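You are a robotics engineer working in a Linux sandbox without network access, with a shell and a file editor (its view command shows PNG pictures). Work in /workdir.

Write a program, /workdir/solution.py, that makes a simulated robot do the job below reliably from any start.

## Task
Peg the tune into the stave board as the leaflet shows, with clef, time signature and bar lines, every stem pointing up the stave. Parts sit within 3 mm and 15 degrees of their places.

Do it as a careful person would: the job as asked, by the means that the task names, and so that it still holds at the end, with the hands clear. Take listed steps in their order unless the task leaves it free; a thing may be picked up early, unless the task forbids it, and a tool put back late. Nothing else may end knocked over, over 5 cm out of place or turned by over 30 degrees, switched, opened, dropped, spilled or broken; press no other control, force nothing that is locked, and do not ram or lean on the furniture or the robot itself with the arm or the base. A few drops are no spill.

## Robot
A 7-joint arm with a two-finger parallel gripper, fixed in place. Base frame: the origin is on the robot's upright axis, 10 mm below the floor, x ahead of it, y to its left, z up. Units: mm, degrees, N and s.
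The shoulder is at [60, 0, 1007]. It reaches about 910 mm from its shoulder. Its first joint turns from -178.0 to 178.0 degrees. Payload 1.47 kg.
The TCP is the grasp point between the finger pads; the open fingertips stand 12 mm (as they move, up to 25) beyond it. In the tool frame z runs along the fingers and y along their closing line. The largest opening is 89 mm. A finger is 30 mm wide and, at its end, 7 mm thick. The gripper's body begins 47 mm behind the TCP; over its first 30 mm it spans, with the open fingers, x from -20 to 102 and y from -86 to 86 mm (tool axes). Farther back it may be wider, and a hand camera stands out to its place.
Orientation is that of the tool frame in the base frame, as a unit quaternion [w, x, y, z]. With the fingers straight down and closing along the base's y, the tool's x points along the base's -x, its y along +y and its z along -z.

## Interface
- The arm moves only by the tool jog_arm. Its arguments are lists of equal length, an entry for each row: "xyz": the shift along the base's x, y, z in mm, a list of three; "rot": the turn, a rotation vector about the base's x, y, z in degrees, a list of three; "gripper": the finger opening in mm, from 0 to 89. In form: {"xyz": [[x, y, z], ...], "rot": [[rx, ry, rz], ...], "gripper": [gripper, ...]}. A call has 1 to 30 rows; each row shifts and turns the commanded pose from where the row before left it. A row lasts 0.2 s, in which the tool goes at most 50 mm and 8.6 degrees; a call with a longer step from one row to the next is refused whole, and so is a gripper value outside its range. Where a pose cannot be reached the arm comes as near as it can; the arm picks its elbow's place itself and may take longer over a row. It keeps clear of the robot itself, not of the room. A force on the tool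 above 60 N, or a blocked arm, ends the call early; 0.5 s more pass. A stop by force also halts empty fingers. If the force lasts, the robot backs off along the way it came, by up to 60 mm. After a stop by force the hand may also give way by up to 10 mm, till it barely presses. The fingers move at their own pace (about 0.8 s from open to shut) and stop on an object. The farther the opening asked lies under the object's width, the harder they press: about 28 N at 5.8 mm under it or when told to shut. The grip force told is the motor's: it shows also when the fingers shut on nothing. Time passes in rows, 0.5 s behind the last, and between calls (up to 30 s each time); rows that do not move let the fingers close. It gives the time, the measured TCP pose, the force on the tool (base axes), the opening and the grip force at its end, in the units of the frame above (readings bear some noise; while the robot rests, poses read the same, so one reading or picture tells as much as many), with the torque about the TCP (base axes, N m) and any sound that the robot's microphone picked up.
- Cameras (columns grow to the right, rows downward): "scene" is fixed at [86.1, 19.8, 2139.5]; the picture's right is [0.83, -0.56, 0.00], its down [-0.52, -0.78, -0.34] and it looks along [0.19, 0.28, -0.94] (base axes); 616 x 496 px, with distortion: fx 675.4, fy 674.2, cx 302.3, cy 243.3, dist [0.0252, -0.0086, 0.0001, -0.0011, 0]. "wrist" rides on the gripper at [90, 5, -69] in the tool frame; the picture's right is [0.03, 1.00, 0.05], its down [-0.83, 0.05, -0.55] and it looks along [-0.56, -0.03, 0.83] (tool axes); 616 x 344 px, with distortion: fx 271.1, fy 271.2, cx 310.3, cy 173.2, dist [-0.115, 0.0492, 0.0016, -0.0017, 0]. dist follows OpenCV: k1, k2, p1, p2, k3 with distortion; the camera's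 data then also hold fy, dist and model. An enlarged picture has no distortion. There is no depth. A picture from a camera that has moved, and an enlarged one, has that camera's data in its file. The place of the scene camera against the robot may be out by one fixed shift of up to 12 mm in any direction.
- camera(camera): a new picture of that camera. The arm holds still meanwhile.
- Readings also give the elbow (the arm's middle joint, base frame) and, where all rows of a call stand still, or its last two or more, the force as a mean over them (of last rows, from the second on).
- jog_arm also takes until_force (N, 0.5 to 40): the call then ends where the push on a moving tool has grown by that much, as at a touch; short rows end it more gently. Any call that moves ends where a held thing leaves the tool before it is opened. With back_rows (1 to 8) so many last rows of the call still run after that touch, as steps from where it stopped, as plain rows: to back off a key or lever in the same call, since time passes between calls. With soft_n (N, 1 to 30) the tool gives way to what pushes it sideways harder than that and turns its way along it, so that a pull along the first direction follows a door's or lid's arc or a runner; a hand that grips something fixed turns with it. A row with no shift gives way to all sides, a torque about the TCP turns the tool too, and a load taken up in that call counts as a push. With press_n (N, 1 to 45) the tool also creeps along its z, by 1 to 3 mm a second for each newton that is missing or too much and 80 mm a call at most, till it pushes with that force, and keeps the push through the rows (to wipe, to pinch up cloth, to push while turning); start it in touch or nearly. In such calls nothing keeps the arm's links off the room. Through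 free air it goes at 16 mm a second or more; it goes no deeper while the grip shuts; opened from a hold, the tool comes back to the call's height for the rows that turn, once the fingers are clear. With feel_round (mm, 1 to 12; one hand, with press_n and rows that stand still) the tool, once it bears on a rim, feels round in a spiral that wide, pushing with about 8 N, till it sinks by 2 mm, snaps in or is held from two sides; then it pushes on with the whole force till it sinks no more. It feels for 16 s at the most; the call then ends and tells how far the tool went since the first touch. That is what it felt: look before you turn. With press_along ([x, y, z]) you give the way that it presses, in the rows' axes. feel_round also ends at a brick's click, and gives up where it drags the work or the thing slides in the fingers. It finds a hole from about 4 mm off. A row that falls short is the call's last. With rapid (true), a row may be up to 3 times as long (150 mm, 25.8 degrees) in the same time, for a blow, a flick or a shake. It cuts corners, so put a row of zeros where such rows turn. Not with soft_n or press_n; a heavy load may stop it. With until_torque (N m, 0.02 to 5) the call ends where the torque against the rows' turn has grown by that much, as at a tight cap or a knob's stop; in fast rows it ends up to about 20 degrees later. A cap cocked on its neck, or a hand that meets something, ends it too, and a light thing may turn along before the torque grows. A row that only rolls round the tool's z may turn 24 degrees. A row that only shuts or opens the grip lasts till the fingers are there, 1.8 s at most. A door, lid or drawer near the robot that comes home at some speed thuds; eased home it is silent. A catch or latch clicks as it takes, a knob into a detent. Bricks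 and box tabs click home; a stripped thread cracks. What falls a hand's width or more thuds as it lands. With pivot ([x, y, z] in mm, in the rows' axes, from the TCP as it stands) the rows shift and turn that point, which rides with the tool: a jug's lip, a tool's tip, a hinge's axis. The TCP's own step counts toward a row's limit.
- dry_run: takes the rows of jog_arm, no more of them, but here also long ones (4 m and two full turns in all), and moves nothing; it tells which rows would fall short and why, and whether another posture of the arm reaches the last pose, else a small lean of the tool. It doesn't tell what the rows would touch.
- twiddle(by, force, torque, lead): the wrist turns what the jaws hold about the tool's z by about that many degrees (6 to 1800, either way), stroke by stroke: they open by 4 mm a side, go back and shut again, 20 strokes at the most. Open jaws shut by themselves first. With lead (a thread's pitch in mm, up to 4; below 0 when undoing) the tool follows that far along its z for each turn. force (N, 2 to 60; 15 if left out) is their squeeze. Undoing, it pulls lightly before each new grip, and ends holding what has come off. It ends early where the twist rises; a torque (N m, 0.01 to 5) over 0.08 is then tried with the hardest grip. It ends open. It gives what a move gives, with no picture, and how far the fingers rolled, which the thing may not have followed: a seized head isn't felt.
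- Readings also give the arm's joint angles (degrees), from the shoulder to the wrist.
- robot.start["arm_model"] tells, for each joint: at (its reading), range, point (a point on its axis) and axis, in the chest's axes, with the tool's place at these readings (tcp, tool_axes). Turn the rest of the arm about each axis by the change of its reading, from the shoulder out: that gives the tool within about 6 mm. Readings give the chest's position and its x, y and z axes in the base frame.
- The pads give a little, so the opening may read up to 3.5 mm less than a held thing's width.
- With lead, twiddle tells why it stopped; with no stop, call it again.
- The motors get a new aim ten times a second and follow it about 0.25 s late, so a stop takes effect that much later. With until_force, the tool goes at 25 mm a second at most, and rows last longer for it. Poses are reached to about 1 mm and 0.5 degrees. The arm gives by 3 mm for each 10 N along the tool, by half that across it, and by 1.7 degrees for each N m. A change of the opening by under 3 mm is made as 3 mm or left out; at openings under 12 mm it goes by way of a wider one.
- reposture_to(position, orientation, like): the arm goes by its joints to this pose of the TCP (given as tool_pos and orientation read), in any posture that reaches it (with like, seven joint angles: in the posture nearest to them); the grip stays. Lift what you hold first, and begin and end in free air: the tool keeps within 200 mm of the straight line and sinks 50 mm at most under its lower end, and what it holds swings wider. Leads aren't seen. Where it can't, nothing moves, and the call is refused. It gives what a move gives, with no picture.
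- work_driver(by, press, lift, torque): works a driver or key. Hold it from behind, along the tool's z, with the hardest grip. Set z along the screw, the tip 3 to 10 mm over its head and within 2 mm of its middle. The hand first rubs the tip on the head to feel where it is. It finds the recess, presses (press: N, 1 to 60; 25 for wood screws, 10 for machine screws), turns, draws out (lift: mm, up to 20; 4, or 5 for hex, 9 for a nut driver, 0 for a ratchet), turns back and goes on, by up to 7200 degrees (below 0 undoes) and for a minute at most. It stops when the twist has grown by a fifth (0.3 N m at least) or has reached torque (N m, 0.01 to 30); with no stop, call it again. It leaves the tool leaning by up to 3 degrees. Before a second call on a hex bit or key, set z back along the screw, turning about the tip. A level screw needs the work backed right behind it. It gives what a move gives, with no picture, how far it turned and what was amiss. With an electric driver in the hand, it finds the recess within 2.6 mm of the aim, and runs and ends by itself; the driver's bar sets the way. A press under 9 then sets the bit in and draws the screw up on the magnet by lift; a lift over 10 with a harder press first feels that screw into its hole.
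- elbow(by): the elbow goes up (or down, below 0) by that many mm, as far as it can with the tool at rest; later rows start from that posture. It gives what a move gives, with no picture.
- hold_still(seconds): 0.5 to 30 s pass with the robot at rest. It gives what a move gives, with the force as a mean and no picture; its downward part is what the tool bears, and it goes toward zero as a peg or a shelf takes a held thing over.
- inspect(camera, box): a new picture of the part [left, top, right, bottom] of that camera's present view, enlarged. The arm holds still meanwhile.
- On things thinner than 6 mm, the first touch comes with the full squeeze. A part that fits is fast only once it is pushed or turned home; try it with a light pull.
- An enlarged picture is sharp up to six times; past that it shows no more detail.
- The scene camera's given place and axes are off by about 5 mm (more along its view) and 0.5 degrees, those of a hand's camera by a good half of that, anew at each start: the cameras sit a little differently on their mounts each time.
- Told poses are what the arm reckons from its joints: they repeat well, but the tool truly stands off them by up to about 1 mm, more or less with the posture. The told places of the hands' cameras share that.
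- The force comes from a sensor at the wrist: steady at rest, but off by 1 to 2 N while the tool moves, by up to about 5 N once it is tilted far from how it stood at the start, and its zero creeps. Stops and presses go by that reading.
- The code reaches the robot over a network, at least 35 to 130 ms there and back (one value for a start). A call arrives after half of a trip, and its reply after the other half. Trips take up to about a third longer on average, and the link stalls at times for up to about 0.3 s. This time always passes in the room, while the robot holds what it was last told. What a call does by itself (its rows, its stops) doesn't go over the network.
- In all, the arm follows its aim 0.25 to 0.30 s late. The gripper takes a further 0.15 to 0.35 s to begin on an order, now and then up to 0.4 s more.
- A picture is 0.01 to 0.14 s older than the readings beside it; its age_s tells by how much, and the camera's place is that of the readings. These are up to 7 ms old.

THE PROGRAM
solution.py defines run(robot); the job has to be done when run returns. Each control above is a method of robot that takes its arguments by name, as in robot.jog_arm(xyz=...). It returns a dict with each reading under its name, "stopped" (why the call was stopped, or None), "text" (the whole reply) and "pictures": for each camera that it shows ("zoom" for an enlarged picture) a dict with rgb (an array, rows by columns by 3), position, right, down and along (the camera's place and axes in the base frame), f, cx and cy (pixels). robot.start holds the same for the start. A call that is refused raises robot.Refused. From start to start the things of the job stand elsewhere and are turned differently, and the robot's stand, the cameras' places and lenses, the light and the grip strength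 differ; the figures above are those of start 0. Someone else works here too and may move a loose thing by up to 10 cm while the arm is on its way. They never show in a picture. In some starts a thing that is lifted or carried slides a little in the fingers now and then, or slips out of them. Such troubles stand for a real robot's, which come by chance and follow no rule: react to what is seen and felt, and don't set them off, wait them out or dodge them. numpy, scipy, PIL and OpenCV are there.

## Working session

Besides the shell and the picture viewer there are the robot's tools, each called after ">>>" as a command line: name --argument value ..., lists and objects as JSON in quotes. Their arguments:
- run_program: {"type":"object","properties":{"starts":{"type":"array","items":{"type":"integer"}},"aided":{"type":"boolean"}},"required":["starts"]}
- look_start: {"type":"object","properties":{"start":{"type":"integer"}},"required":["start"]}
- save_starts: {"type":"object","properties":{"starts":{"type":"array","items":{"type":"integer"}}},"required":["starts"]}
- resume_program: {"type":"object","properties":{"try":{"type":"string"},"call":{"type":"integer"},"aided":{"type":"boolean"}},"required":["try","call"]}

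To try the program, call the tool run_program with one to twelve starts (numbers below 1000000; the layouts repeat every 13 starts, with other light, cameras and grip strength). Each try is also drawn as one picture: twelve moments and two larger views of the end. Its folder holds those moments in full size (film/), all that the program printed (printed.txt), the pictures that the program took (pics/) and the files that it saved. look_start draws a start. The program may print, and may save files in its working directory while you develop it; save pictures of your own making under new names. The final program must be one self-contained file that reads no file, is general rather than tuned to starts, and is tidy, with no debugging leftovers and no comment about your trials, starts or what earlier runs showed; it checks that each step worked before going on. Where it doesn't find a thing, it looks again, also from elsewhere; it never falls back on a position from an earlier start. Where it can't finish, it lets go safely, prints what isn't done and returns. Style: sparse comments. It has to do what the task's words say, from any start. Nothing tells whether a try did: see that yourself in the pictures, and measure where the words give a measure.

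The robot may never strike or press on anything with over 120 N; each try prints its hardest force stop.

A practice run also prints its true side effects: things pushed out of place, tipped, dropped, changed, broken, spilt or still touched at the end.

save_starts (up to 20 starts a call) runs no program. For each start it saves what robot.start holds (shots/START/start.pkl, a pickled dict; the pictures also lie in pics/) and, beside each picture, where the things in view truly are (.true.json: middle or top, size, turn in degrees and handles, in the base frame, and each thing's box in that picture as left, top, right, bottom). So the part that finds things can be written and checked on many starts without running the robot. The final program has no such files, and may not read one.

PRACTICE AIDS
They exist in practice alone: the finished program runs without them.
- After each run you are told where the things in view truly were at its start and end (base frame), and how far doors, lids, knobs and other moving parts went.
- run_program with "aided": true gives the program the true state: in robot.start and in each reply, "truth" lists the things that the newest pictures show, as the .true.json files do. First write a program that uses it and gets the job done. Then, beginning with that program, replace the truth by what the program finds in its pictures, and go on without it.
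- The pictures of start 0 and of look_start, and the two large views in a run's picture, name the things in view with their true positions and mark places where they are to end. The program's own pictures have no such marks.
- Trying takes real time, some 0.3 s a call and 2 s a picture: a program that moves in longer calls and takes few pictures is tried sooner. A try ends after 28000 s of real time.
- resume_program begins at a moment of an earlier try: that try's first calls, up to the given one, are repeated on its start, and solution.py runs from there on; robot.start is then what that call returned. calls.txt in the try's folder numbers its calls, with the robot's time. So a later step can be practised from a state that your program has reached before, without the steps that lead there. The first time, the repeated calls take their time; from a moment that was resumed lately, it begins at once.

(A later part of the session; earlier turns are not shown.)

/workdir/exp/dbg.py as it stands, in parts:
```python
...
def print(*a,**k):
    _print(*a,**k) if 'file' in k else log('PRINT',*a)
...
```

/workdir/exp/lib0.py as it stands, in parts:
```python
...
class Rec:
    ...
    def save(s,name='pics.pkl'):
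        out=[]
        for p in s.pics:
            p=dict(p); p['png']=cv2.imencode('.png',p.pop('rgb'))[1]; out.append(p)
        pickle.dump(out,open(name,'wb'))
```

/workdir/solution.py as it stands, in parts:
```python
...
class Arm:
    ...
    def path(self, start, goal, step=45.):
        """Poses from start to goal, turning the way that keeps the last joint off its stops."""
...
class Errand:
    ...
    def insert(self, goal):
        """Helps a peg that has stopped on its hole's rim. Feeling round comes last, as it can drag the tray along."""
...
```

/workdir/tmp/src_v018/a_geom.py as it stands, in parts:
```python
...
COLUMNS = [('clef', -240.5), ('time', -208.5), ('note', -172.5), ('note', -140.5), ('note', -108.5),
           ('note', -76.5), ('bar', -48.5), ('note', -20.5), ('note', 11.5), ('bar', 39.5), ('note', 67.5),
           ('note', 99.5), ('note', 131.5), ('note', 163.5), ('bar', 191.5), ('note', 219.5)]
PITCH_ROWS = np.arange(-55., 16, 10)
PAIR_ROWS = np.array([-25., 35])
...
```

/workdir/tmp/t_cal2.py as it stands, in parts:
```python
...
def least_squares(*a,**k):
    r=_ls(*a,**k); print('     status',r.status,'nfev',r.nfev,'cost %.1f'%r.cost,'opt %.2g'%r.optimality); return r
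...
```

>>> run_program --starts '[104,105,106,107,108,109,110]'

```text
start 104: the program ran to its end; ended at 2075 s after 1046 calls; force stops 0; side effects: none; picture: runs/022_start104/film.png
truly, at the start (base frame, mm): quarter note middle [118.0, 586.0, 753.0], turned -37.0 degrees; quarter note middle [-17.0, 669.0, 739.0], turned -1.0 degrees; quarter note middle [277.0, 357.0, 744.0], turned 11.0 degrees; quarter note middle [143.0, 486.0, 747.0], turned 3.0 degrees; half note middle [551.0, 295.0, 747.0], turned 129.0 degrees; half note middle [224.0, 430.0, 742.0], turned 152.0 degrees; quarter note middle [245.0, 564.0, 752.0], turned -165.0 degrees; quarter note middle [312.0, 535.0, 747.0], turned 156.0 degrees; quarter note middle [701.0, 208.0, 739.0], turned -122.0 degrees; quarter note middle [618.0, 145.0, 749.0], turned 125.0 degrees; whole note middle [54.0, 555.0, 742.0], turned -101.0 degrees; treble clef middle [658.0, 322.0, 752.0], turned -42.0 degrees; time signature middle [135.0, 791.0, 741.0], turned -28.0 degrees; bar line middle [201.0, 728.0, 753.0], turned 138.0 degrees; bar line middle [228.0, 704.0, 753.0], turned 139.0 degrees; bar line middle [698.0, 286.0, 753.0], turned 138.0 degrees
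truly, at the end (base frame, mm): quarter note middle [547.0, 454.0, 761.0], turned -42.0 degrees; quarter note middle [367.0, 601.0, 761.0], turned -42.0 degrees; quarter note middle [494.0, 488.0, 761.0], turned -42.0 degrees; quarter note middle [345.0, 621.0, 761.0], turned -42.0 degrees; half note middle [460.0, 531.0, 761.0], turned -42.0 degrees; half note middle [443.0, 558.0, 761.0], turned -43.0 degrees; quarter note middle [569.0, 434.0, 761.0], turned -42.0 degrees; quarter note middle [397.0, 587.0, 761.0], turned -42.0 degrees; quarter note middle [530.0, 482.0, 761.0], turned -41.0 degrees; quarter note middle [322.0, 641.0, 761.0], turned -42.0 degrees; whole note middle [590.0, 376.0, 761.0], turned -41.0 degrees; treble clef middle [279.0, 692.0, 760.0], turned -42.0 degrees; time signature middle [302.0, 671.0, 760.0], turned -42.0 degrees; bar line middle [417.0, 569.0, 761.0], turned 138.0 degrees; bar line middle [480.0, 513.0, 761.0], turned 138.0 degrees; bar line middle [589.0, 415.0, 761.0], turned 139.0 degrees
Another go at a half note: the part has left the fingers.
Another go at a quarter note: the part has moved.
Another go at a quarter note: the part has moved.
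Another go at a half note: the part has left the fingers.
Another go at a half note: the part has left the fingers.
The tune is pegged in.

start 105: the program ran to its end; ended at 1372 s after 723 calls; force stops 0; side effects: none; picture: runs/022_start105/film.png
truly, at the start (base frame, mm): quarter note middle [216.0, 705.0, 729.0], turned 8.0 degrees; quarter note middle [248.0, 245.0, 741.0], turned -7.0 degrees; quarter note middle [46.0, 492.0, 740.0], turned 1.0 degrees; quarter note middle [475.0, 219.0, 740.0], turned -65.0 degrees; half note middle [448.0, 13.0, 732.0], turned 25.0 degrees; half note middle [144.0, 417.0, 745.0], turned -41.0 degrees; quarter note middle [325.0, 207.0, 744.0], turned 10.0 degrees; quarter note middle [384.0, 130.0, 744.0], turned -7.0 degrees; quarter note middle [393.0, 82.0, 732.0], turned -51.0 degrees; quarter note middle [542.0, -26.0, 740.0], turned 98.0 degrees; whole note middle [140.0, 655.0, 735.0], turned 122.0 degrees; treble clef middle [625.0, 153.0, 745.0], turned 130.0 degrees; time signature middle [160.0, 550.0, 743.0], turned -160.0 degrees; bar line middle [226.0, 604.0, 746.0], turned 131.0 degrees; bar line middle [249.0, 577.0, 746.0], turned 131.0 degrees; bar line middle [659.0, 114.0, 746.0], turned 131.0 degrees
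truly, at the end (base frame, mm): quarter note middle [333.0, 505.0, 753.0], turned -49.0 degrees; quarter note middle [354.0, 481.0, 753.0], turned -51.0 degrees; quarter note middle [401.0, 442.0, 753.0], turned -50.0 degrees; quarter note middle [374.0, 459.0, 753.0], turned -49.0 degrees; half note middle [443.0, 409.0, 753.0], turned -49.0 degrees; half note middle [456.0, 381.0, 753.0], turned -49.0 degrees; quarter note middle [531.0, 295.0, 753.0], turned -47.0 degrees; quarter note middle [551.0, 272.0, 753.0], turned -49.0 degrees; quarter note middle [484.0, 334.0, 753.0], turned -49.0 degrees; quarter note middle [518.0, 324.0, 753.0], turned -49.0 degrees; whole note middle [565.0, 214.0, 753.0], turned -53.0 degrees; treble clef middle [297.0, 559.0, 752.0], turned -49.0 degrees; time signature middle [318.0, 536.0, 752.0], turned -49.0 degrees; bar line middle [418.0, 423.0, 753.0], turned 131.0 degrees; bar line middle [473.0, 360.0, 753.0], turned 131.0 degrees; bar line middle [568.0, 252.0, 753.0], turned 132.0 degrees
Another go at a quarter note: the part has left the fingers.
The tune is pegged in.

start 106: the program ran to its end; ended at 1420 s after 753 calls; force stops 0; side effects: none; picture: runs/022_start106/film.png
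truly, at the start (base frame, mm): quarter note middle [235.0, 604.0, 738.0], turned -44.0 degrees; quarter note middle [402.0, 179.0, 738.0], turned -56.0 degrees; quarter note middle [120.0, 504.0, 738.0], turned 36.0 degrees; quarter note middle [457.0, 36.0, 729.0], turned -31.0 degrees; half note middle [828.0, 90.0, 730.0], turned 129.0 degrees; half note middle [184.0, 427.0, 738.0], turned 2.0 degrees; quarter note middle [344.0, 416.0, 743.0], turned 153.0 degrees; quarter note middle [766.0, -2.0, 729.0], turned -177.0 degrees; quarter note middle [533.0, 159.0, 743.0], turned 109.0 degrees; quarter note middle [589.0, -25.0, 743.0], turned 4.0 degrees; whole note middle [122.0, 546.0, 742.0], turned -121.0 degrees; treble clef middle [702.0, 117.0, 743.0], turned 128.0 degrees; time signature middle [380.0, 670.0, 741.0], turned -77.0 degrees; bar line middle [316.0, 609.0, 744.0], turned 128.0 degrees; bar line middle [339.0, 580.0, 744.0], turned 128.0 degrees; bar line middle [736.0, 74.0, 744.0], turned -14.0 degrees
truly, at the end (base frame, mm): quarter note middle [441.0, 475.0, 752.0], turned -52.0 degrees; quarter note middle [460.0, 450.0, 752.0], turned -51.0 degrees; quarter note middle [421.0, 500.0, 752.0], turned -52.0 degrees; quarter note middle [487.0, 431.0, 752.0], turned -52.0 degrees; half note middle [541.0, 363.0, 752.0], turned -52.0 degrees; half note middle [529.0, 394.0, 752.0], turned -53.0 degrees; quarter note middle [602.0, 301.0, 752.0], turned -53.0 degrees; quarter note middle [567.0, 313.0, 752.0], turned -52.0 degrees; quarter note middle [613.0, 270.0, 752.0], turned -51.0 degrees; quarter note middle [633.0, 245.0, 752.0], turned -51.0 degrees; whole note middle [644.0, 184.0, 752.0], turned 127.0 degrees; treble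 clef middle [387.0, 559.0, 751.0], turned -52.0 degrees; time signature middle [407.0, 533.0, 751.0], turned -52.0 degrees; bar line middle [504.0, 409.0, 752.0], turned 128.0 degrees; bar line middle [558.0, 341.0, 752.0], turned 128.0 degrees; bar line middle [650.0, 223.0, 752.0], turned -52.0 degrees
Another go at a quarter note: the part has left the fingers.
Another go at a quarter note: the part has left the fingers.
The tune is pegged in.

start 107: the simulator could not run this start; take another

start 108: the program ran to its end; ended at 2137 s after 1106 calls; force stops 0; side effects: none; picture: runs/022_start108/film.png
truly, at the start (base frame, mm): quarter note middle [159.0, 519.0, 734.0], turned -147.0 degrees; quarter note middle [134.0, 623.0, 730.0], turned 76.0 degrees; quarter note middle [314.0, 524.0, 735.0], turned 124.0 degrees; quarter note middle [319.0, 411.0, 737.0], turned -46.0 degrees; half note middle [769.0, 111.0, 721.0], turned -179.0 degrees; half note middle [297.0, 792.0, 722.0], turned -36.0 degrees; quarter note middle [379.0, 260.0, 718.0], turned 79.0 degrees; quarter note middle [515.0, 72.0, 739.0], turned -117.0 degrees; quarter note middle [514.0, 272.0, 730.0], turned 116.0 degrees; quarter note middle [629.0, 60.0, 743.0], turned 55.0 degrees; whole note middle [447.0, 195.0, 733.0], turned 64.0 degrees; treble clef middle [702.0, 200.0, 734.0], turned -52.0 degrees; time signature middle [380.0, 762.0, 732.0], turned -95.0 degrees; bar line middle [308.0, 697.0, 735.0], turned 128.0 degrees; bar line middle [331.0, 668.0, 735.0], turned 128.0 degrees; bar line middle [736.0, 157.0, 735.0], turned 97.0 degrees
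truly, at the end (base frame, mm): quarter note middle [612.0, 355.0, 743.0], turned -51.0 degrees; quarter note middle [483.0, 517.0, 743.0], turned -52.0 degrees; quarter note middle [600.0, 386.0, 743.0], turned -51.0 degrees; quarter note middle [632.0, 330.0, 743.0], turned -51.0 degrees; half note middle [537.0, 449.0, 743.0], turned -51.0 degrees; half note middle [526.0, 479.0, 743.0], turned -52.0 degrees; quarter note middle [415.0, 586.0, 743.0], turned -52.0 degrees; quarter note middle [435.0, 562.0, 743.0], turned -51.0 degrees; quarter note middle [564.0, 398.0, 743.0], turned -54.0 degrees; quarter note middle [456.0, 535.0, 743.0], turned -55.0 degrees; whole note middle [643.0, 267.0, 743.0], turned -51.0 degrees; treble clef middle [381.0, 646.0, 742.0], turned -52.0 degrees; time signature middle [400.0, 621.0, 742.0], turned -52.0 degrees; bar line middle [500.0, 495.0, 743.0], turned 128.0 degrees; bar line middle [555.0, 427.0, 743.0], turned 128.0 degrees; bar line middle [649.0, 308.0, 743.0], turned 128.0 degrees
Another go at a whole note: the part has moved.
Another go at a whole note: the part has left the fingers.
Another go at a quarter note: the part has left the fingers.
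Another go at a quarter note: the part has left the fingers.
Another go at a quarter note: the part has left the fingers.
Another go at a half note: the fingers did not shut on the part.
The tune is pegged in.

start 109: the program ran to its end; ended at 1334 s after 699 calls; force stops 0; side effects: none; picture: runs/022_start109/film.png
truly, at the start (base frame, mm): quarter note middle [-17.0, 622.0, 727.0], turned -87.0 degrees; quarter note middle [51.0, 441.0, 738.0], turned -49.0 degrees; quarter note middle [183.0, 469.0, 733.0], turned 164.0 degrees; quarter note middle [437.0, 178.0, 737.0], turned 179.0 degrees; half note middle [526.0, -14.0, 721.0], turned 171.0 degrees; half note middle [95.0, 536.0, 737.0], turned 103.0 degrees; quarter note middle [263.0, 167.0, 728.0], turned -21.0 degrees; quarter note middle [603.0, 29.0, 724.0], turned 17.0 degrees; quarter note middle [667.0, 69.0, 717.0], turned -156.0 degrees; whole note middle [209.0, 227.0, 727.0], turned -146.0 degrees; treble clef middle [581.0, 164.0, 737.0], turned 133.0 degrees; time signature middle [78.0, 676.0, 726.0], turned 70.0 degrees; bar line middle [153.0, 620.0, 738.0], turned 133.0 degrees; bar line middle [178.0, 594.0, 738.0], turned 133.0 degrees; bar line middle [618.0, 125.0, 738.0], turned 102.0 degrees; stave tune work board middle [336.0, 353.0, 725.0], turned -47.0 degrees
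truly, at the end (base frame, mm): quarter note middle [288.0, 497.0, 746.0], turned -47.0 degrees; quarter note middle [479.0, 310.0, 746.0], turned -47.0 degrees; quarter note middle [339.0, 459.0, 746.0], turned -47.0 degrees; quarter note middle [499.0, 287.0, 746.0], turned -43.0 degrees; half note middle [385.0, 424.0, 746.0], turned -52.0 degrees; half note middle [398.0, 396.0, 746.0], turned -45.0 degrees; quarter note middle [429.0, 348.0, 746.0], turned -47.0 degrees; quarter note middle [309.0, 475.0, 746.0], turned -45.0 degrees; quarter note middle [465.0, 339.0, 746.0], turned -47.0 degrees; quarter note middle [267.0, 520.0, 746.0], turned -48.0 degrees; whole note middle [517.0, 226.0, 746.0], turned 135.0 degrees; treble clef middle [228.0, 576.0, 745.0], turned -47.0 degrees; time signature middle [250.0, 553.0, 745.0], turned -47.0 degrees; bar line middle [358.0, 439.0, 746.0], turned 133.0 degrees; bar line middle [417.0, 375.0, 746.0], turned 133.0 degrees; bar line middle [520.0, 266.0, 746.0], turned 133.0 degrees
The tune is pegged in.

start 110: the program ran to its end; ended at 1425 s after 708 calls; force stops 0; side effects: none; picture: runs/022_start110/film.png
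truly, at the start (base frame, mm): quarter note middle [481.0, 380.0, 730.0], turned -21.0 degrees; quarter note middle [302.0, 47.0, 722.0], turned -12.0 degrees; quarter note middle [350.0, 227.0, 730.0], turned -87.0 degrees; quarter note middle [312.0, -36.0, 725.0], turned -81.0 degrees; half note middle [402.0, -230.0, 735.0], turned 108.0 degrees; half note middle [470.0, 445.0, 721.0], turned -60.0 degrees; quarter note middle [283.0, -300.0, 739.0], turned 147.0 degrees; quarter note middle [295.0, -133.0, 724.0], turned -11.0 degrees; quarter note middle [428.0, -135.0, 723.0], turned -87.0 degrees; quarter note middle [358.0, -338.0, 735.0], turned -10.0 degrees; whole note middle [457.0, 209.0, 733.0], turned -45.0 degrees; treble clef middle [497.0, -306.0, 734.0], turned 84.0 degrees; time signature middle [361.0, 403.0, 723.0], turned -53.0 degrees; bar line middle [561.0, 318.0, 735.0], turned 84.0 degrees; bar line middle [557.0, 282.0, 735.0], turned -96.0 degrees; bar line middle [486.0, -374.0, 735.0], turned -123.0 degrees
truly, at the end (base frame, mm): quarter note middle [561.0, 70.0, 743.0], turned -97.0 degrees; quarter note middle [553.0, -103.0, 743.0], turned -97.0 degrees; quarter note middle [537.0, -70.0, 743.0], turned -96.0 degrees; quarter note middle [540.0, -134.0, 743.0], turned -96.0 degrees; half note middle [552.0, -14.0, 743.0], turned -91.0 degrees; half note middle [565.0, 14.0, 743.0], turned -98.0 degrees; quarter note middle [555.0, 103.0, 743.0], turned -97.0 degrees; quarter note middle [537.0, -165.0, 743.0], turned -96.0 degrees; quarter note middle [561.0, 166.0, 743.0], turned -96.0 degrees; quarter note middle [557.0, 134.0, 743.0], turned -96.0 degrees; whole note middle [502.0, -217.0, 743.0], turned -95.0 degrees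; treble clef middle [577.0, 232.0, 742.0], turned -96.0 degrees; time signature middle [574.0, 200.0, 742.0], turned -96.0 degrees; bar line middle [558.0, 43.0, 743.0], turned 84.0 degrees; bar line middle [549.0, -43.0, 743.0], turned -96.0 degrees; bar line middle [534.0, -193.0, 743.0], turned -96.0 degrees
Another go at a quarter note: the part has moved.
The tune is pegged in.
```

```bash
cd /workdir && ls runs/022_start109 runs/022_start109/film; ls runs/022_start109/pics | head; ls runs/022_start109/pics | wc -l; grep -n "COLUMNS\|PITCH_ROWS\|PAIR_ROWS" src/b_shapes.py src/*.py | head; tail -3 runs/022_start109/calls.txt
```

```text
runs/022_start109:
calls.txt
film
film.png
pics
printed.txt
solution.py

runs/022_start109/film:
00_0s.png
01_37s.png
02_91s.png
03_139s.png
04_211s.png
05_304s.png
06_480s.png
07_659s.png
08_813s.png
09_969s.png
10_1194s.png
11_1334s.png
000_scene.json
000_scene.png
000_wrist.json
000_wrist.png
001_scene.json
001_scene.png
004_wrist.json
004_wrist.png
006_zoom.json
006_zoom.png
396
src/b_shapes.py:80:            self.pegs = np.outer(PAIR_ROWS - PAIR_ROWS.mean(), Y) * scale
src/b_shapes.py:143:        pairs = np.array([(x, PAIR_ROWS.mean(), 0) for kind, x in COLUMNS if kind != 'note'])
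src/b_shapes.py:146:        spare = np.concatenate([RACK_HOLES, *(HOLDERS + y * Y for y in PAIR_ROWS - PAIR_ROWS.mean())])
src/a_geom.py:18:COLUMNS = [('clef', -240.5), ('time', -208.5), ('note', -172.5), ('note', -140.5), ('note', -108.5),
src/a_geom.py:21:PITCH_ROWS = np.arange(-55., 16, 10)
src/a_geom.py:22:PAIR_ROWS = np.array([-25., 35])
src/a_geom.py:23:DOTS = np.array([(x, y, 0) for kind, x in COLUMNS for y in (PITCH_ROWS if kind == 'note' else PAIR_ROWS)])
src/b_shapes.py:80:            self.pegs = np.outer(PAIR_ROWS - PAIR_ROWS.mean(), Y) * scale
src/b_shapes.py:143:        pairs = np.array([(x, PAIR_ROWS.mean(), 0) for kind, x in COLUMNS if kind != 'note'])
src/b_shapes.py:146:        spare = np.concatenate([RACK_HOLES, *(HOLDERS + y * Y for y in PAIR_ROWS - PAIR_ROWS.mean())])
697 1329.6 s inspect
698 1331.0 s jog_arm
699 1334.5 s jog_arm
```

View /workdir/runs/022_start109/film.png

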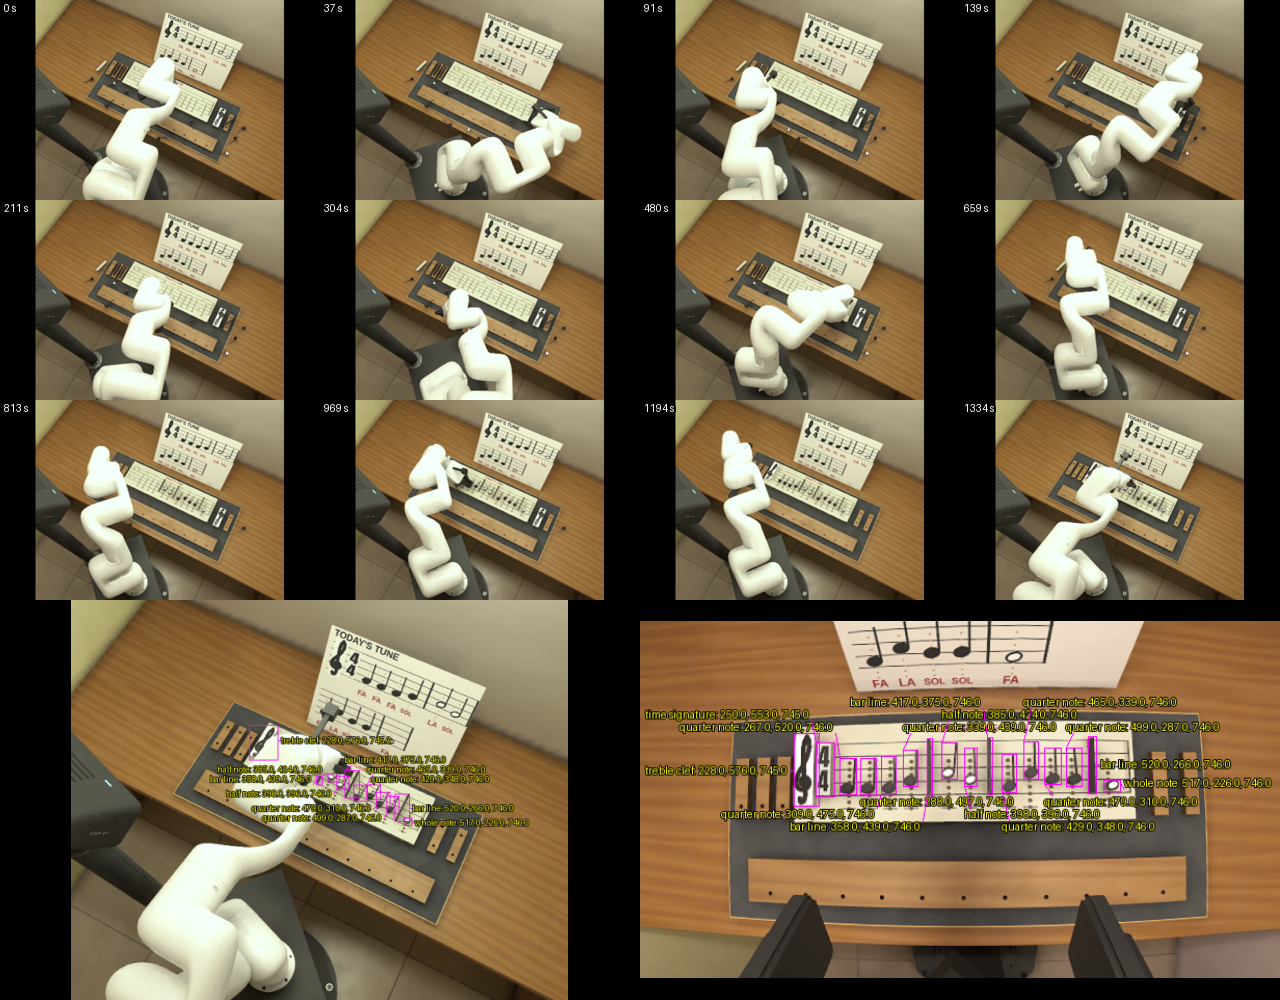

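```bash
cd /workdir && sed -n 15,30p src/a_geom.py; cat runs/022_start104/printed.txt | head -20 | cut -c1-200
cat > tmp/measure.py <<'EOF'
import re, sys, numpy as np
sys.path.insert(0, '/workdir')
from solution import COLUMNS, PITCH_ROWS, PAIR_ROWS
TUNE = [('quarter',3)]*3+[('quarter',4),('half',5),('half',4),('quarter',3),('quarter',5),('quarter',4),('quarter',4),('whole',3)]
def check(name, text):
    rows = [(k.split()[0].replace('treble','clef'), float(x), float(y), float(z), float(t)) for k,x,y,z,t in
            re.findall(r'(\w+ \w+) middle \[([-\d.]+), ([-\d.]+), ([-\d.]+)\], turned ([-\d.]+)', text)]
    rows = [r for r in rows if r[0] != 'work']
    yaw = np.radians([r[4] for r in rows if r[0] in ('clef','time')]).mean()
    rows.sort(key=lambda r: r[1]*np.cos(yaw)+r[2]*np.sin(yaw))
    notes = iter(TUNE); want = []
    for kind, x in COLUMNS:
        kind, row = next(notes) if kind == 'note' else (kind, None)
        want.append((kind, x, PAIR_ROWS.mean() if row is None else PITCH_ROWS[row]))
    kinds = [r[0] for r in rows] == [w[0] for w in want]
    from scipy.optimize import least_squares
    P = np.array([r[1]+1j*r[2] for r in rows]); W = np.array([w[1]+1j*w[2] for w in want])
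    T = np.exp(1j*np.radians([r[4] for r in rows])); stem = np.array([w[0] in ('quarter','half') for w in want])
    def res(p):
        d = P - stem*T*(p[4]+1j*p[5]) - (p[0]+1j*p[1] + p[3]*np.exp(1j*p[2])*W)
        return np.r_[d.real, d.imag]
    p = least_squares(res, [P.real.mean(), P.imag.mean(), yaw, 1, 0, 20]).x
    d = np.hypot(*res(p).reshape(2,-1))
    ang = [abs((r[4]-np.degrees(p[2])+h/2) % h - h/2) for r in rows for h in [180 if r[0] in ('bar','whole') else 360]]
    z = [r[3] + (r[0] in ('clef','time')) for r in rows]
    print(name, 'n', len(rows), 'order ok', kinds, 'max off %.1f mm' % d.max(), 'max turn %.1f' % max(ang), 'z spread', np.ptp(z), 'scale %.3f' % p[3], 'stem offset', p[4:].round(1))
for line in open(sys.argv[1]):
    if line.strip(): check(*line.split(':', 1))
EOF
cat > tmp/end022.txt <<'EOF'
104: quarter note middle [547.0, 454.0, 761.0], turned -42.0 degrees; quarter note middle [367.0, 601.0, 761.0], turned -42.0 degrees; quarter note middle [494.0, 488.0, 761.0], turned -42.0 degrees; quarter note middle [345.0, 621.0, 761.0], turned -42.0 degrees; half note middle [460.0, 531.0, 761.0], turned -42.0 degrees; half note middle [443.0, 558.0, 761.0], turned -43.0 degrees; quarter note middle [569.0, 434.0, 761.0], turned -42.0 degrees; quarter note middle [397.0, 587.0, 761.0], turned -42.0 degrees; quarter note middle [530.0, 482.0, 761.0], turned -41.0 degrees; quarter note middle [322.0, 641.0, 761.0], turned -42.0 degrees; whole note middle [590.0, 376.0, 761.0], turned -41.0 degrees; treble clef middle [279.0, 692.0, 760.0], turned -42.0 degrees; time signature middle [302.0, 671.0, 760.0], turned -42.0 degrees; bar line middle [417.0, 569.0, 761.0], turned 138.0 degrees; bar line middle [480.0, 513.0, 761.0], turned 138.0 degrees; bar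 line middle [589.0, 415.0, 761.0], turned 139.0 degrees
105: quarter note middle [333.0, 505.0, 753.0], turned -49.0 degrees; quarter note middle [354.0, 481.0, 753.0], turned -51.0 degrees; quarter note middle [401.0, 442.0, 753.0], turned -50.0 degrees; quarter note middle [374.0, 459.0, 753.0], turned -49.0 degrees; half note middle [443.0, 409.0, 753.0], turned -49.0 degrees; half note middle [456.0, 381.0, 753.0], turned -49.0 degrees; quarter note middle [531.0, 295.0, 753.0], turned -47.0 degrees; quarter note middle [551.0, 272.0, 753.0], turned -49.0 degrees; quarter note middle [484.0, 334.0, 753.0], turned -49.0 degrees; quarter note middle [518.0, 324.0, 753.0], turned -49.0 degrees; whole note middle [565.0, 214.0, 753.0], turned -53.0 degrees; treble clef middle [297.0, 559.0, 752.0], turned -49.0 degrees; time signature middle [318.0, 536.0, 752.0], turned -49.0 degrees; bar line middle [418.0, 423.0, 753.0], turned 131.0 degrees; bar line middle [473.0, 360.0, 753.0], turned 131.0 degrees; bar line middle [568.0, 252.0, 753.0], turned 132.0 degrees
106: quarter note middle [441.0, 475.0, 752.0], turned -52.0 degrees; quarter note middle [460.0, 450.0, 752.0], turned -51.0 degrees; quarter note middle [421.0, 500.0, 752.0], turned -52.0 degrees; quarter note middle [487.0, 431.0, 752.0], turned -52.0 degrees; half note middle [541.0, 363.0, 752.0], turned -52.0 degrees; half note middle [529.0, 394.0, 752.0], turned -53.0 degrees; quarter note middle [602.0, 301.0, 752.0], turned -53.0 degrees; quarter note middle [567.0, 313.0, 752.0], turned -52.0 degrees; quarter note middle [613.0, 270.0, 752.0], turned -51.0 degrees; quarter note middle [633.0, 245.0, 752.0], turned -51.0 degrees; whole note middle [644.0, 184.0, 752.0], turned 127.0 degrees; treble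 clef middle [387.0, 559.0, 751.0], turned -52.0 degrees; time signature middle [407.0, 533.0, 751.0], turned -52.0 degrees; bar line middle [504.0, 409.0, 752.0], turned 128.0 degrees; bar line middle [558.0, 341.0, 752.0], turned 128.0 degrees; bar line middle [650.0, 223.0, 752.0], turned -52.0 degrees
108: quarter note middle [612.0, 355.0, 743.0], turned -51.0 degrees; quarter note middle [483.0, 517.0, 743.0], turned -52.0 degrees; quarter note middle [600.0, 386.0, 743.0], turned -51.0 degrees; quarter note middle [632.0, 330.0, 743.0], turned -51.0 degrees; half note middle [537.0, 449.0, 743.0], turned -51.0 degrees; half note middle [526.0, 479.0, 743.0], turned -52.0 degrees; quarter note middle [415.0, 586.0, 743.0], turned -52.0 degrees; quarter note middle [435.0, 562.0, 743.0], turned -51.0 degrees; quarter note middle [564.0, 398.0, 743.0], turned -54.0 degrees; quarter note middle [456.0, 535.0, 743.0], turned -55.0 degrees; whole note middle [643.0, 267.0, 743.0], turned -51.0 degrees; treble clef middle [381.0, 646.0, 742.0], turned -52.0 degrees; time signature middle [400.0, 621.0, 742.0], turned -52.0 degrees; bar line middle [500.0, 495.0, 743.0], turned 128.0 degrees; bar line middle [555.0, 427.0, 743.0], turned 128.0 degrees; bar line middle [649.0, 308.0, 743.0], turned 128.0 degrees
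109: quarter note middle [288.0, 497.0, 746.0], turned -47.0 degrees; quarter note middle [479.0, 310.0, 746.0], turned -47.0 degrees; quarter note middle [339.0, 459.0, 746.0], turned -47.0 degrees; quarter note middle [499.0, 287.0, 746.0], turned -43.0 degrees; half note middle [385.0, 424.0, 746.0], turned -52.0 degrees; half note middle [398.0, 396.0, 746.0], turned -45.0 degrees; quarter note middle [429.0, 348.0, 746.0], turned -47.0 degrees; quarter note middle [309.0, 475.0, 746.0], turned -45.0 degrees; quarter note middle [465.0, 339.0, 746.0], turned -47.0 degrees; quarter note middle [267.0, 520.0, 746.0], turned -48.0 degrees; whole note middle [517.0, 226.0, 746.0], turned 135.0 degrees; treble clef middle [228.0, 576.0, 745.0], turned -47.0 degrees; time signature middle [250.0, 553.0, 745.0], turned -47.0 degrees; bar line middle [358.0, 439.0, 746.0], turned 133.0 degrees; bar line middle [417.0, 375.0, 746.0], turned 133.0 degrees; bar line middle [520.0, 266.0, 746.0], turned 133.0 degrees
110: quarter note middle [561.0, 70.0, 743.0], turned -97.0 degrees; quarter note middle [553.0, -103.0, 743.0], turned -97.0 degrees; quarter note middle [537.0, -70.0, 743.0], turned -96.0 degrees; quarter note middle [540.0, -134.0, 743.0], turned -96.0 degrees; half note middle [552.0, -14.0, 743.0], turned -91.0 degrees; half note middle [565.0, 14.0, 743.0], turned -98.0 degrees; quarter note middle [555.0, 103.0, 743.0], turned -97.0 degrees; quarter note middle [537.0, -165.0, 743.0], turned -96.0 degrees; quarter note middle [561.0, 166.0, 743.0], turned -96.0 degrees; quarter note middle [557.0, 134.0, 743.0], turned -96.0 degrees; whole note middle [502.0, -217.0, 743.0], turned -95.0 degrees; treble clef middle [577.0, 232.0, 742.0], turned -96.0 degrees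; time signature middle [574.0, 200.0, 742.0], turned -96.0 degrees; bar line middle [558.0, 43.0, 743.0], turned 84.0 degrees; bar line middle [549.0, -43.0, 743.0], turned -96.0 degrees; bar line middle [534.0, -193.0, 743.0], turned -96.0 degrees
EOF
python tmp/measure.py tmp/end022.txt; rm -rf __pycache__
```

```text
from scipy.spatial.transform import Rotation

# The kit's shape at nominal size. Its true size, place and height are measured at run time.
COLUMNS = [('clef', -240.5), ('time', -208.5), ('note', -172.5), ('note', -140.5), ('note', -108.5),
           ('note', -76.5), ('bar', -48.5), ('note', -20.5), ('note', 11.5), ('bar', 39.5), ('note', 67.5),
           ('note', 99.5), ('note', 131.5), ('note', 163.5), ('bar', 191.5), ('note', 219.5)]
PITCH_ROWS = np.arange(-55., 16, 10)
PAIR_ROWS = np.array([-25., 35])
DOTS = np.array([(x, y, 0) for kind, x in COLUMNS for y in (PITCH_ROWS if kind == 'note' else PAIR_ROWS)])
RACK_TOP, MAT_TOP, TABLE_TOP = -8.5, -20.5, -29.3
RACK_HOLES = np.array([(62 * k - 0.5, -189.7, RACK_TOP) for k in range(-5, 6)])
HOLDERS = np.array([(x, -20, RACK_TOP) for x in (-365, -325, -288, 310, 365)])
FURNITURE = [('rim', (-400, -240, TABLE_TOP), (400, 100, MAT_TOP - 0.8)),
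             ('mat', (-397, -237, TABLE_TOP), (397, 97, MAT_TOP)),
             ('wood', (-350, -205, MAT_TOP), (350, -134.7, RACK_TOP)),
             *[('wood', (x - 12, -70, MAT_TOP), (x + 12, 30, RACK_TOP)) for x in HOLDERS[:, 0]],
Another go at a half note: the part has left the fingers.
Another go at a quarter note: the part has moved.
Another go at a quarter note: the part has moved.
Another go at a half note: the part has left the fingers.
Another go at a half note: the part has left the fingers.
The tune is pegged in.
104 n 16 order ok True max off 0.9 mm max turn 1.3 z spread 0.0 scale 0.962 stem offset [-0.1 19.7]
105 n 16 order ok True max off 0.9 mm max turn 4.5 z spread 0.0 scale 0.947 stem offset [ 0.1 19.3]
106 n 16 order ok True max off 0.8 mm max turn 1.1 z spread 0.0 scale 0.986 stem offset [-0.1 19.8]
108 n 16 order ok True max off 0.9 mm max turn 3.5 z spread 0.0 scale 0.999 stem offset [ 0.2 20.1]
109 n 16 order ok True max off 0.8 mm max turn 5.3 z spread 0.0 scale 0.985 stem offset [-0.3 19.5]
110 n 16 order ok True max off 0.8 mm max turn 4.8 z spread 0.0 scale 0.987 stem offset [-0.1 19.9]
```

>>> run_program --starts '[111,112,113,114,115,116,120]'

```text
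start 111: the program ran to its end; ended at 1955 s after 1007 calls; force stops 0; side effects: none; picture: runs/023_start111/film.png
truly, at the start (base frame, mm): quarter note middle [219.0, 802.0, 720.0], turned 3.0 degrees; quarter note middle [269.0, 573.0, 731.0], turned -59.0 degrees; quarter note middle [108.0, 538.0, 722.0], turned -51.0 degrees; quarter note middle [307.0, 541.0, 737.0], turned 139.0 degrees; half note middle [629.0, 109.0, 722.0], turned -168.0 degrees; half note middle [296.0, 354.0, 740.0], turned 169.0 degrees; quarter note middle [538.0, 39.0, 722.0], turned 111.0 degrees; quarter note middle [215.0, 424.0, 731.0], turned 28.0 degrees; quarter note middle [434.0, 198.0, 726.0], turned 108.0 degrees; quarter note middle [483.0, 131.0, 723.0], turned 57.0 degrees; whole note middle [159.0, 760.0, 726.0], turned 150.0 degrees; treble clef middle [639.0, 272.0, 735.0], turned 132.0 degrees; time signature middle [94.0, 705.0, 729.0], turned -163.0 degrees; bar line middle [244.0, 714.0, 736.0], turned 132.0 degrees; bar line middle [267.0, 688.0, 736.0], turned 132.0 degrees; bar line middle [673.0, 233.0, 736.0], turned -18.0 degrees
truly, at the end (base frame, mm): quarter note middle [415.0, 554.0, 744.0], turned -49.0 degrees; quarter note middle [388.0, 571.0, 744.0], turned -49.0 degrees; quarter note middle [369.0, 592.0, 744.0], turned -53.0 degrees; quarter note middle [496.0, 446.0, 744.0], turned -49.0 degrees; half note middle [469.0, 492.0, 744.0], turned -50.0 degrees; half note middle [456.0, 520.0, 744.0], turned -51.0 degrees; quarter note middle [562.0, 383.0, 744.0], turned -53.0 degrees; quarter note middle [529.0, 436.0, 744.0], turned -50.0 degrees; quarter note middle [349.0, 615.0, 744.0], turned -50.0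 degrees; quarter note middle [542.0, 407.0, 744.0], turned -50.0 degrees; whole note middle [575.0, 327.0, 744.0], turned 132.0 degrees; treble clef middle [314.0, 670.0, 743.0], turned -49.0 degrees; time signature middle [334.0, 647.0, 743.0], turned -49.0 degrees; bar line middle [432.0, 534.0, 744.0], turned -49.0 degrees; bar line middle [485.0, 472.0, 744.0], turned -49.0 degrees; bar line middle [578.0, 365.0, 744.0], turned -49.0 degrees
Another go at a bar line: the part has left the fingers.
Another go at a bar line: the part has left the fingers.
Another go at a time signature: the part has moved.
Another go at a half note: the part has moved.
Another go at a bar line: the fingers did not shut on the part.
The tune is pegged in.

start 112: the simulator could not run this start; take another

start 113: the simulator could not run this start; take another

start 114: the program ran to its end; ended at 1653 s after 839 calls; force stops 0; side effects: none; picture: runs/023_start114/film.png
truly, at the start (base frame, mm): quarter note middle [-4.0, 506.0, 731.0], turned 73.0 degrees; quarter note middle [-27.0, 598.0, 740.0], turned -86.0 degrees; quarter note middle [223.0, 316.0, 731.0], turned 92.0 degrees; quarter note middle [93.0, 644.0, 743.0], turned 167.0 degrees; half note middle [499.0, 105.0, 731.0], turned -47.0 degrees; half note middle [170.0, 590.0, 733.0], turned -42.0 degrees; quarter note middle [261.0, 272.0, 731.0], turned 55.0 degrees; quarter note middle [417.0, 175.0, 731.0], turned 169.0 degrees; quarter note middle [607.0, 111.0, 725.0], turned -111.0 degrees; quarter note middle [678.0, 208.0, 731.0], turned -151.0 degrees; whole note middle [323.0, 275.0, 734.0], turned -38.0 degrees; treble clef middle [602.0, 305.0,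 743.0], turned 138.0 degrees; time signature middle [58.0, 713.0, 733.0], turned 166.0 degrees; bar line middle [160.0, 696.0, 744.0], turned 138.0 degrees; bar line middle [186.0, 674.0, 744.0], turned 138.0 degrees; bar line middle [625.0, 277.0, 743.0], turned 141.0 degrees
truly, at the end (base frame, mm): quarter note middle [321.0, 572.0, 752.0], turned -45.0 degrees; quarter note middle [298.0, 593.0, 752.0], turned -41.0 degrees; quarter note middle [350.0, 560.0, 752.0], turned -44.0 degrees; quarter note middle [516.0, 413.0, 752.0], turned -42.0 degrees; half note middle [410.0, 506.0, 752.0], turned -42.0 degrees; half note middle [394.0, 533.0, 752.0], turned -41.0 degrees; quarter note middle [443.0, 464.0, 752.0], turned -43.0 degrees; quarter note middle [477.0, 459.0, 752.0], turned -42.0 degrees; quarter note middle [276.0, 613.0, 752.0], turned -42.0 degrees; quarter note middle [494.0, 432.0, 752.0], turned -42.0 degrees; whole note middle [536.0, 358.0, 752.0], turned -41.0 degrees; treble clef middle [234.0, 662.0, 751.0], turned -41.0 degrees; time signature middle [257.0, 642.0, 751.0], turned -41.0 degrees; bar line middle [368.0, 543.0, 752.0], turned 139.0 degrees; bar line middle [430.0, 489.0, 752.0], turned 139.0 degrees; bar line middle [535.0, 396.0, 752.0], turned 138.0 degrees
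Another go at a quarter note: the part has left the fingers.
Another go at a quarter note: the part has left the fingers.
The tune is pegged in.

start 115: the program ran to its end; ended at 1889 s after 973 calls; force stops 0; side effects: none; picture: runs/023_start115/film.png
truly, at the start (base frame, mm): quarter note middle [96.0, 645.0, 745.0], turned -104.0 degrees; quarter note middle [123.0, 446.0, 742.0], turned -9.0 degrees; quarter note middle [267.0, 513.0, 745.0], turned -58.0 degrees; quarter note middle [345.0, 213.0, 737.0], turned 84.0 degrees; half note middle [573.0, 105.0, 745.0], turned 120.0 degrees; half note middle [217.0, 531.0, 745.0], turned 143.0 degrees; quarter note middle [152.0, 375.0, 737.0], turned 87.0 degrees; quarter note middle [510.0, 67.0, 731.0], turned 100.0 degrees; quarter note middle [464.0, 317.0, 745.0], turned -19.0 degrees; quarter note middle [502.0, 150.0, 750.0], turned -73.0 degrees; whole note middle [258.0, 336.0, 749.0], turned 111.0 degrees; treble clef middle [631.0, 265.0, 750.0], turned -42.0 degrees; time signature middle [262.0, 755.0, 743.0], turned 143.0 degrees; bar line middle [195.0, 672.0, 751.0], turned 137.0 degrees; bar line middle [221.0, 649.0, 751.0], turned 137.0 degrees; bar line middle [669.0, 230.0, 751.0], turned 137.0 degrees
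truly, at the end (base frame, mm): quarter note middle [330.0, 562.0, 758.0], turned -44.0 degrees; quarter note middle [352.0, 541.0, 758.0], turned -43.0 degrees; quarter note middle [474.0, 430.0, 758.0], turned -43.0 degrees; quarter note middle [508.0, 423.0, 758.0], turned -43.0 degrees; half note middle [426.0, 499.0, 758.0], turned -44.0 degrees; half note middle [442.0, 472.0, 758.0], turned -43.0 degrees; quarter note middle [380.0, 528.0, 758.0], turned -42.0 degrees; quarter note middle [308.0, 582.0, 758.0], turned -43.0 degrees; quarter note middle [524.0, 396.0, 758.0], turned -42.0 degrees; quarter note middle [546.0, 376.0, 758.0], turned -43.0 degrees; whole note middle [566.0, 319.0, 758.0], turned 135.0 degrees; treble clef middle [267.0, 633.0, 757.0], turned -43.0 degrees; time signature middle [289.0, 612.0, 757.0], turned -43.0 degrees; bar line middle [400.0, 511.0, 758.0], turned 137.0 degrees; bar line middle [461.0, 454.0, 758.0], turned 137.0 degrees; bar line middle [566.0, 357.0, 758.0], turned 137.0 degrees
The tune is pegged in.

start 116: the program ran to its end; ended at 1478 s after 776 calls; force stops 0; side effects: none; picture: runs/023_start116/film.png
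truly, at the start (base frame, mm): quarter note middle [299.0, 702.0, 736.0], turned -135.0 degrees; quarter note middle [122.0, 454.0, 736.0], turned 127.0 degrees; quarter note middle [282.0, 450.0, 741.0], turned 102.0 degrees; quarter note middle [347.0, 328.0, 742.0], turned -44.0 degrees; half note middle [522.0, 271.0, 736.0], turned -47.0 degrees; half note middle [182.0, 792.0, 731.0], turned -118.0 degrees; quarter note middle [376.0, 219.0, 736.0], turned -35.0 degrees; quarter note middle [246.0, 354.0, 741.0], turned -5.0 degrees; quarter note middle [672.0, 36.0, 727.0], turned -171.0 degrees; quarter note middle [814.0, 196.0, 731.0], turned -81.0 degrees; whole note middle [302.0, 294.0, 740.0], turned -83.0 degrees; treble clef middle [669.0, 222.0, 741.0], turned 136.0 degrees; time signature middle [69.0, 554.0, 740.0], turned -152.0 degrees; bar line middle [236.0, 650.0, 740.0], turned 134.0 degrees; bar line middle [246.0, 631.0, 742.0], turned 136.0 degrees; bar line middle [708.0, 184.0, 742.0], turned 106.0 degrees
truly, at the end (base frame, mm): quarter note middle [361.0, 541.0, 750.0], turned -44.0 degrees; quarter note middle [384.0, 519.0, 750.0], turned -45.0 degrees; quarter note middle [560.0, 360.0, 750.0], turned -45.0 degrees; quarter note middle [413.0, 504.0, 750.0], turned -44.0 degrees; half note middle [460.0, 471.0, 750.0], turned -46.0 degrees; half note middle [476.0, 443.0, 750.0], turned -45.0 degrees; quarter note middle [508.0, 398.0, 750.0], turned -45.0 degrees; quarter note middle [582.0, 339.0, 750.0], turned -43.0 degrees; quarter note middle [544.0, 389.0, 750.0], turned -45.0 degrees; quarter note middle [339.0, 562.0, 750.0], turned -45.0 degrees; whole note middle [602.0, 279.0, 750.0], turned -45.0 degrees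; treble clef middle [297.0, 616.0, 749.0], turned -44.0 degrees; time signature middle [320.0, 594.0, 749.0], turned -44.0 degrees; bar line middle [433.0, 484.0, 750.0], turned 136.0 degrees; bar line middle [495.0, 424.0, 750.0], turned 136.0 degrees; bar line middle [602.0, 319.0, 750.0], turned 136.0 degrees
Another go at a bar line: the part has left the fingers.
Another go at a bar line: the fingers did not shut on the part.
The tune is pegged in.

start 120: the simulator could not run this start; take another
```

```bash
cd /workdir && cat > tmp/end023.txt <<'EOF'
111: quarter note middle [415.0, 554.0, 744.0], turned -49.0 degrees; quarter note middle [388.0, 571.0, 744.0], turned -49.0 degrees; quarter note middle [369.0, 592.0, 744.0], turned -53.0 degrees; quarter note middle [496.0, 446.0, 744.0], turned -49.0 degrees; half note middle [469.0, 492.0, 744.0], turned -50.0 degrees; half note middle [456.0, 520.0, 744.0], turned -51.0 degrees; quarter note middle [562.0, 383.0, 744.0], turned -53.0 degrees; quarter note middle [529.0, 436.0, 744.0], turned -50.0 degrees; quarter note middle [349.0, 615.0, 744.0], turned -50.0 degrees; quarter note middle [542.0, 407.0, 744.0], turned -50.0 degrees; whole note middle [575.0, 327.0, 744.0], turned 132.0 degrees; treble clef middle [314.0, 670.0, 743.0], turned -49.0 degrees; time signature middle [334.0, 647.0, 743.0], turned -49.0 degrees; bar line middle [432.0, 534.0, 744.0], turned -49.0 degrees; bar line middle [485.0, 472.0, 744.0], turned -49.0 degrees; bar line middle [578.0, 365.0, 744.0], turned -49.0 degrees
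114: quarter note middle [321.0, 572.0, 752.0], turned -45.0 degrees; quarter note middle [298.0, 593.0, 752.0], turned -41.0 degrees; quarter note middle [350.0, 560.0, 752.0], turned -44.0 degrees; quarter note middle [516.0, 413.0, 752.0], turned -42.0 degrees; half note middle [410.0, 506.0, 752.0], turned -42.0 degrees; half note middle [394.0, 533.0, 752.0], turned -41.0 degrees; quarter note middle [443.0, 464.0, 752.0], turned -43.0 degrees; quarter note middle [477.0, 459.0, 752.0], turned -42.0 degrees; quarter note middle [276.0, 613.0, 752.0], turned -42.0 degrees; quarter note middle [494.0, 432.0, 752.0], turned -42.0 degrees; whole note middle [536.0, 358.0, 752.0], turned -41.0 degrees; treble clef middle [234.0, 662.0, 751.0], turned -41.0 degrees; time signature middle [257.0, 642.0, 751.0], turned -41.0 degrees; bar line middle [368.0, 543.0, 752.0], turned 139.0 degrees; bar line middle [430.0, 489.0, 752.0], turned 139.0 degrees; bar line middle [535.0, 396.0, 752.0], turned 138.0 degrees
115: quarter note middle [330.0, 562.0, 758.0], turned -44.0 degrees; quarter note middle [352.0, 541.0, 758.0], turned -43.0 degrees; quarter note middle [474.0, 430.0, 758.0], turned -43.0 degrees; quarter note middle [508.0, 423.0, 758.0], turned -43.0 degrees; half note middle [426.0, 499.0, 758.0], turned -44.0 degrees; half note middle [442.0, 472.0, 758.0], turned -43.0 degrees; quarter note middle [380.0, 528.0, 758.0], turned -42.0 degrees; quarter note middle [308.0, 582.0, 758.0], turned -43.0 degrees; quarter note middle [524.0, 396.0, 758.0], turned -42.0 degrees; quarter note middle [546.0, 376.0, 758.0], turned -43.0 degrees; whole note middle [566.0, 319.0, 758.0], turned 135.0 degrees; treble clef middle [267.0, 633.0, 757.0], turned -43.0 degrees;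 time signature middle [289.0, 612.0, 757.0], turned -43.0 degrees; bar line middle [400.0, 511.0, 758.0], turned 137.0 degrees; bar line middle [461.0, 454.0, 758.0], turned 137.0 degrees; bar line middle [566.0, 357.0, 758.0], turned 137.0 degrees
116: quarter note middle [361.0, 541.0, 750.0], turned -44.0 degrees; quarter note middle [384.0, 519.0, 750.0], turned -45.0 degrees; quarter note middle [560.0, 360.0, 750.0], turned -45.0 degrees; quarter note middle [413.0, 504.0, 750.0], turned -44.0 degrees; half note middle [460.0, 471.0, 750.0], turned -46.0 degrees; half note middle [476.0, 443.0, 750.0], turned -45.0 degrees; quarter note middle [508.0, 398.0, 750.0], turned -45.0 degrees; quarter note middle [582.0, 339.0, 750.0], turned -43.0 degrees; quarter note middle [544.0, 389.0, 750.0], turned -45.0 degrees; quarter note middle [339.0, 562.0, 750.0], turned -45.0 degrees; whole note middle [602.0, 279.0, 750.0], turned -45.0 degrees; treble clef middle [297.0, 616.0, 749.0], turned -44.0 degrees; time signature middle [320.0, 594.0, 749.0], turned -44.0 degrees; bar line middle [433.0, 484.0, 750.0], turned 136.0 degrees; bar line middle [495.0, 424.0, 750.0], turned 136.0 degrees; bar line middle [602.0, 319.0, 750.0], turned 136.0 degrees
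EOF
python tmp/measure.py tmp/end023.txt; rm -rf __pycache__
cat runs/02[23]_*/printed.txt | sed 's/Another go at a [a-z ]*: //' | sort | uniq -c
grep -l "left the fingers" runs/02[23]_*/printed.txt | wc -l
for d in runs/02[23]_*; do cmp $d/solution.py solution.py; done
python - <<'EOF'
from PIL import Image, ImageDraw
import glob
ds=[d for d in sorted(glob.glob('runs/02[23]_*')) if glob.glob(d+'/film.png')]
print(ds)
for n,grp in enumerate((ds[:5],ds[5:])):
    W=Image.new('RGB',(1280,400*len(grp)))
    for i,d in enumerate(grp):
        W.paste(Image.open(d+'/film.png').crop((0,600,1280,1000)),(0,400*i))
        ImageDraw.Draw(W).text((2,400*i+2),d[-8:],fill='white')
    W.save(f'tmp/ends_{n}.png')
EOF
```

```text
111 n 16 order ok True max off 0.7 mm max turn 3.9 z spread 0.0 scale 0.934 stem offset [ 0.1 18.7]
114 n 16 order ok True max off 0.7 mm max turn 3.5 z spread 0.0 scale 0.929 stem offset [ 0.4 18.5]
115 n 16 order ok True max off 0.8 mm max turn 2.4 z spread 0.0 scale 0.940 stem offset [-0.1 18.7]
116 n 16 order ok True max off 0.8 mm max turn 1.8 z spread 0.0 scale 0.985 stem offset [-0.1 19.9]
     10 The tune is pegged in.
      3 the fingers did not shut on the part.
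     15 the part has left the fingers.
      6 the part has moved.
7
['runs/022_start104', 'runs/022_start105', 'runs/022_start106', 'runs/022_start108', 'runs/022_start109', 'runs/022_start110', 'runs/023_start111', 'runs/023_start114', 'runs/023_start115', 'runs/023_start116']
```

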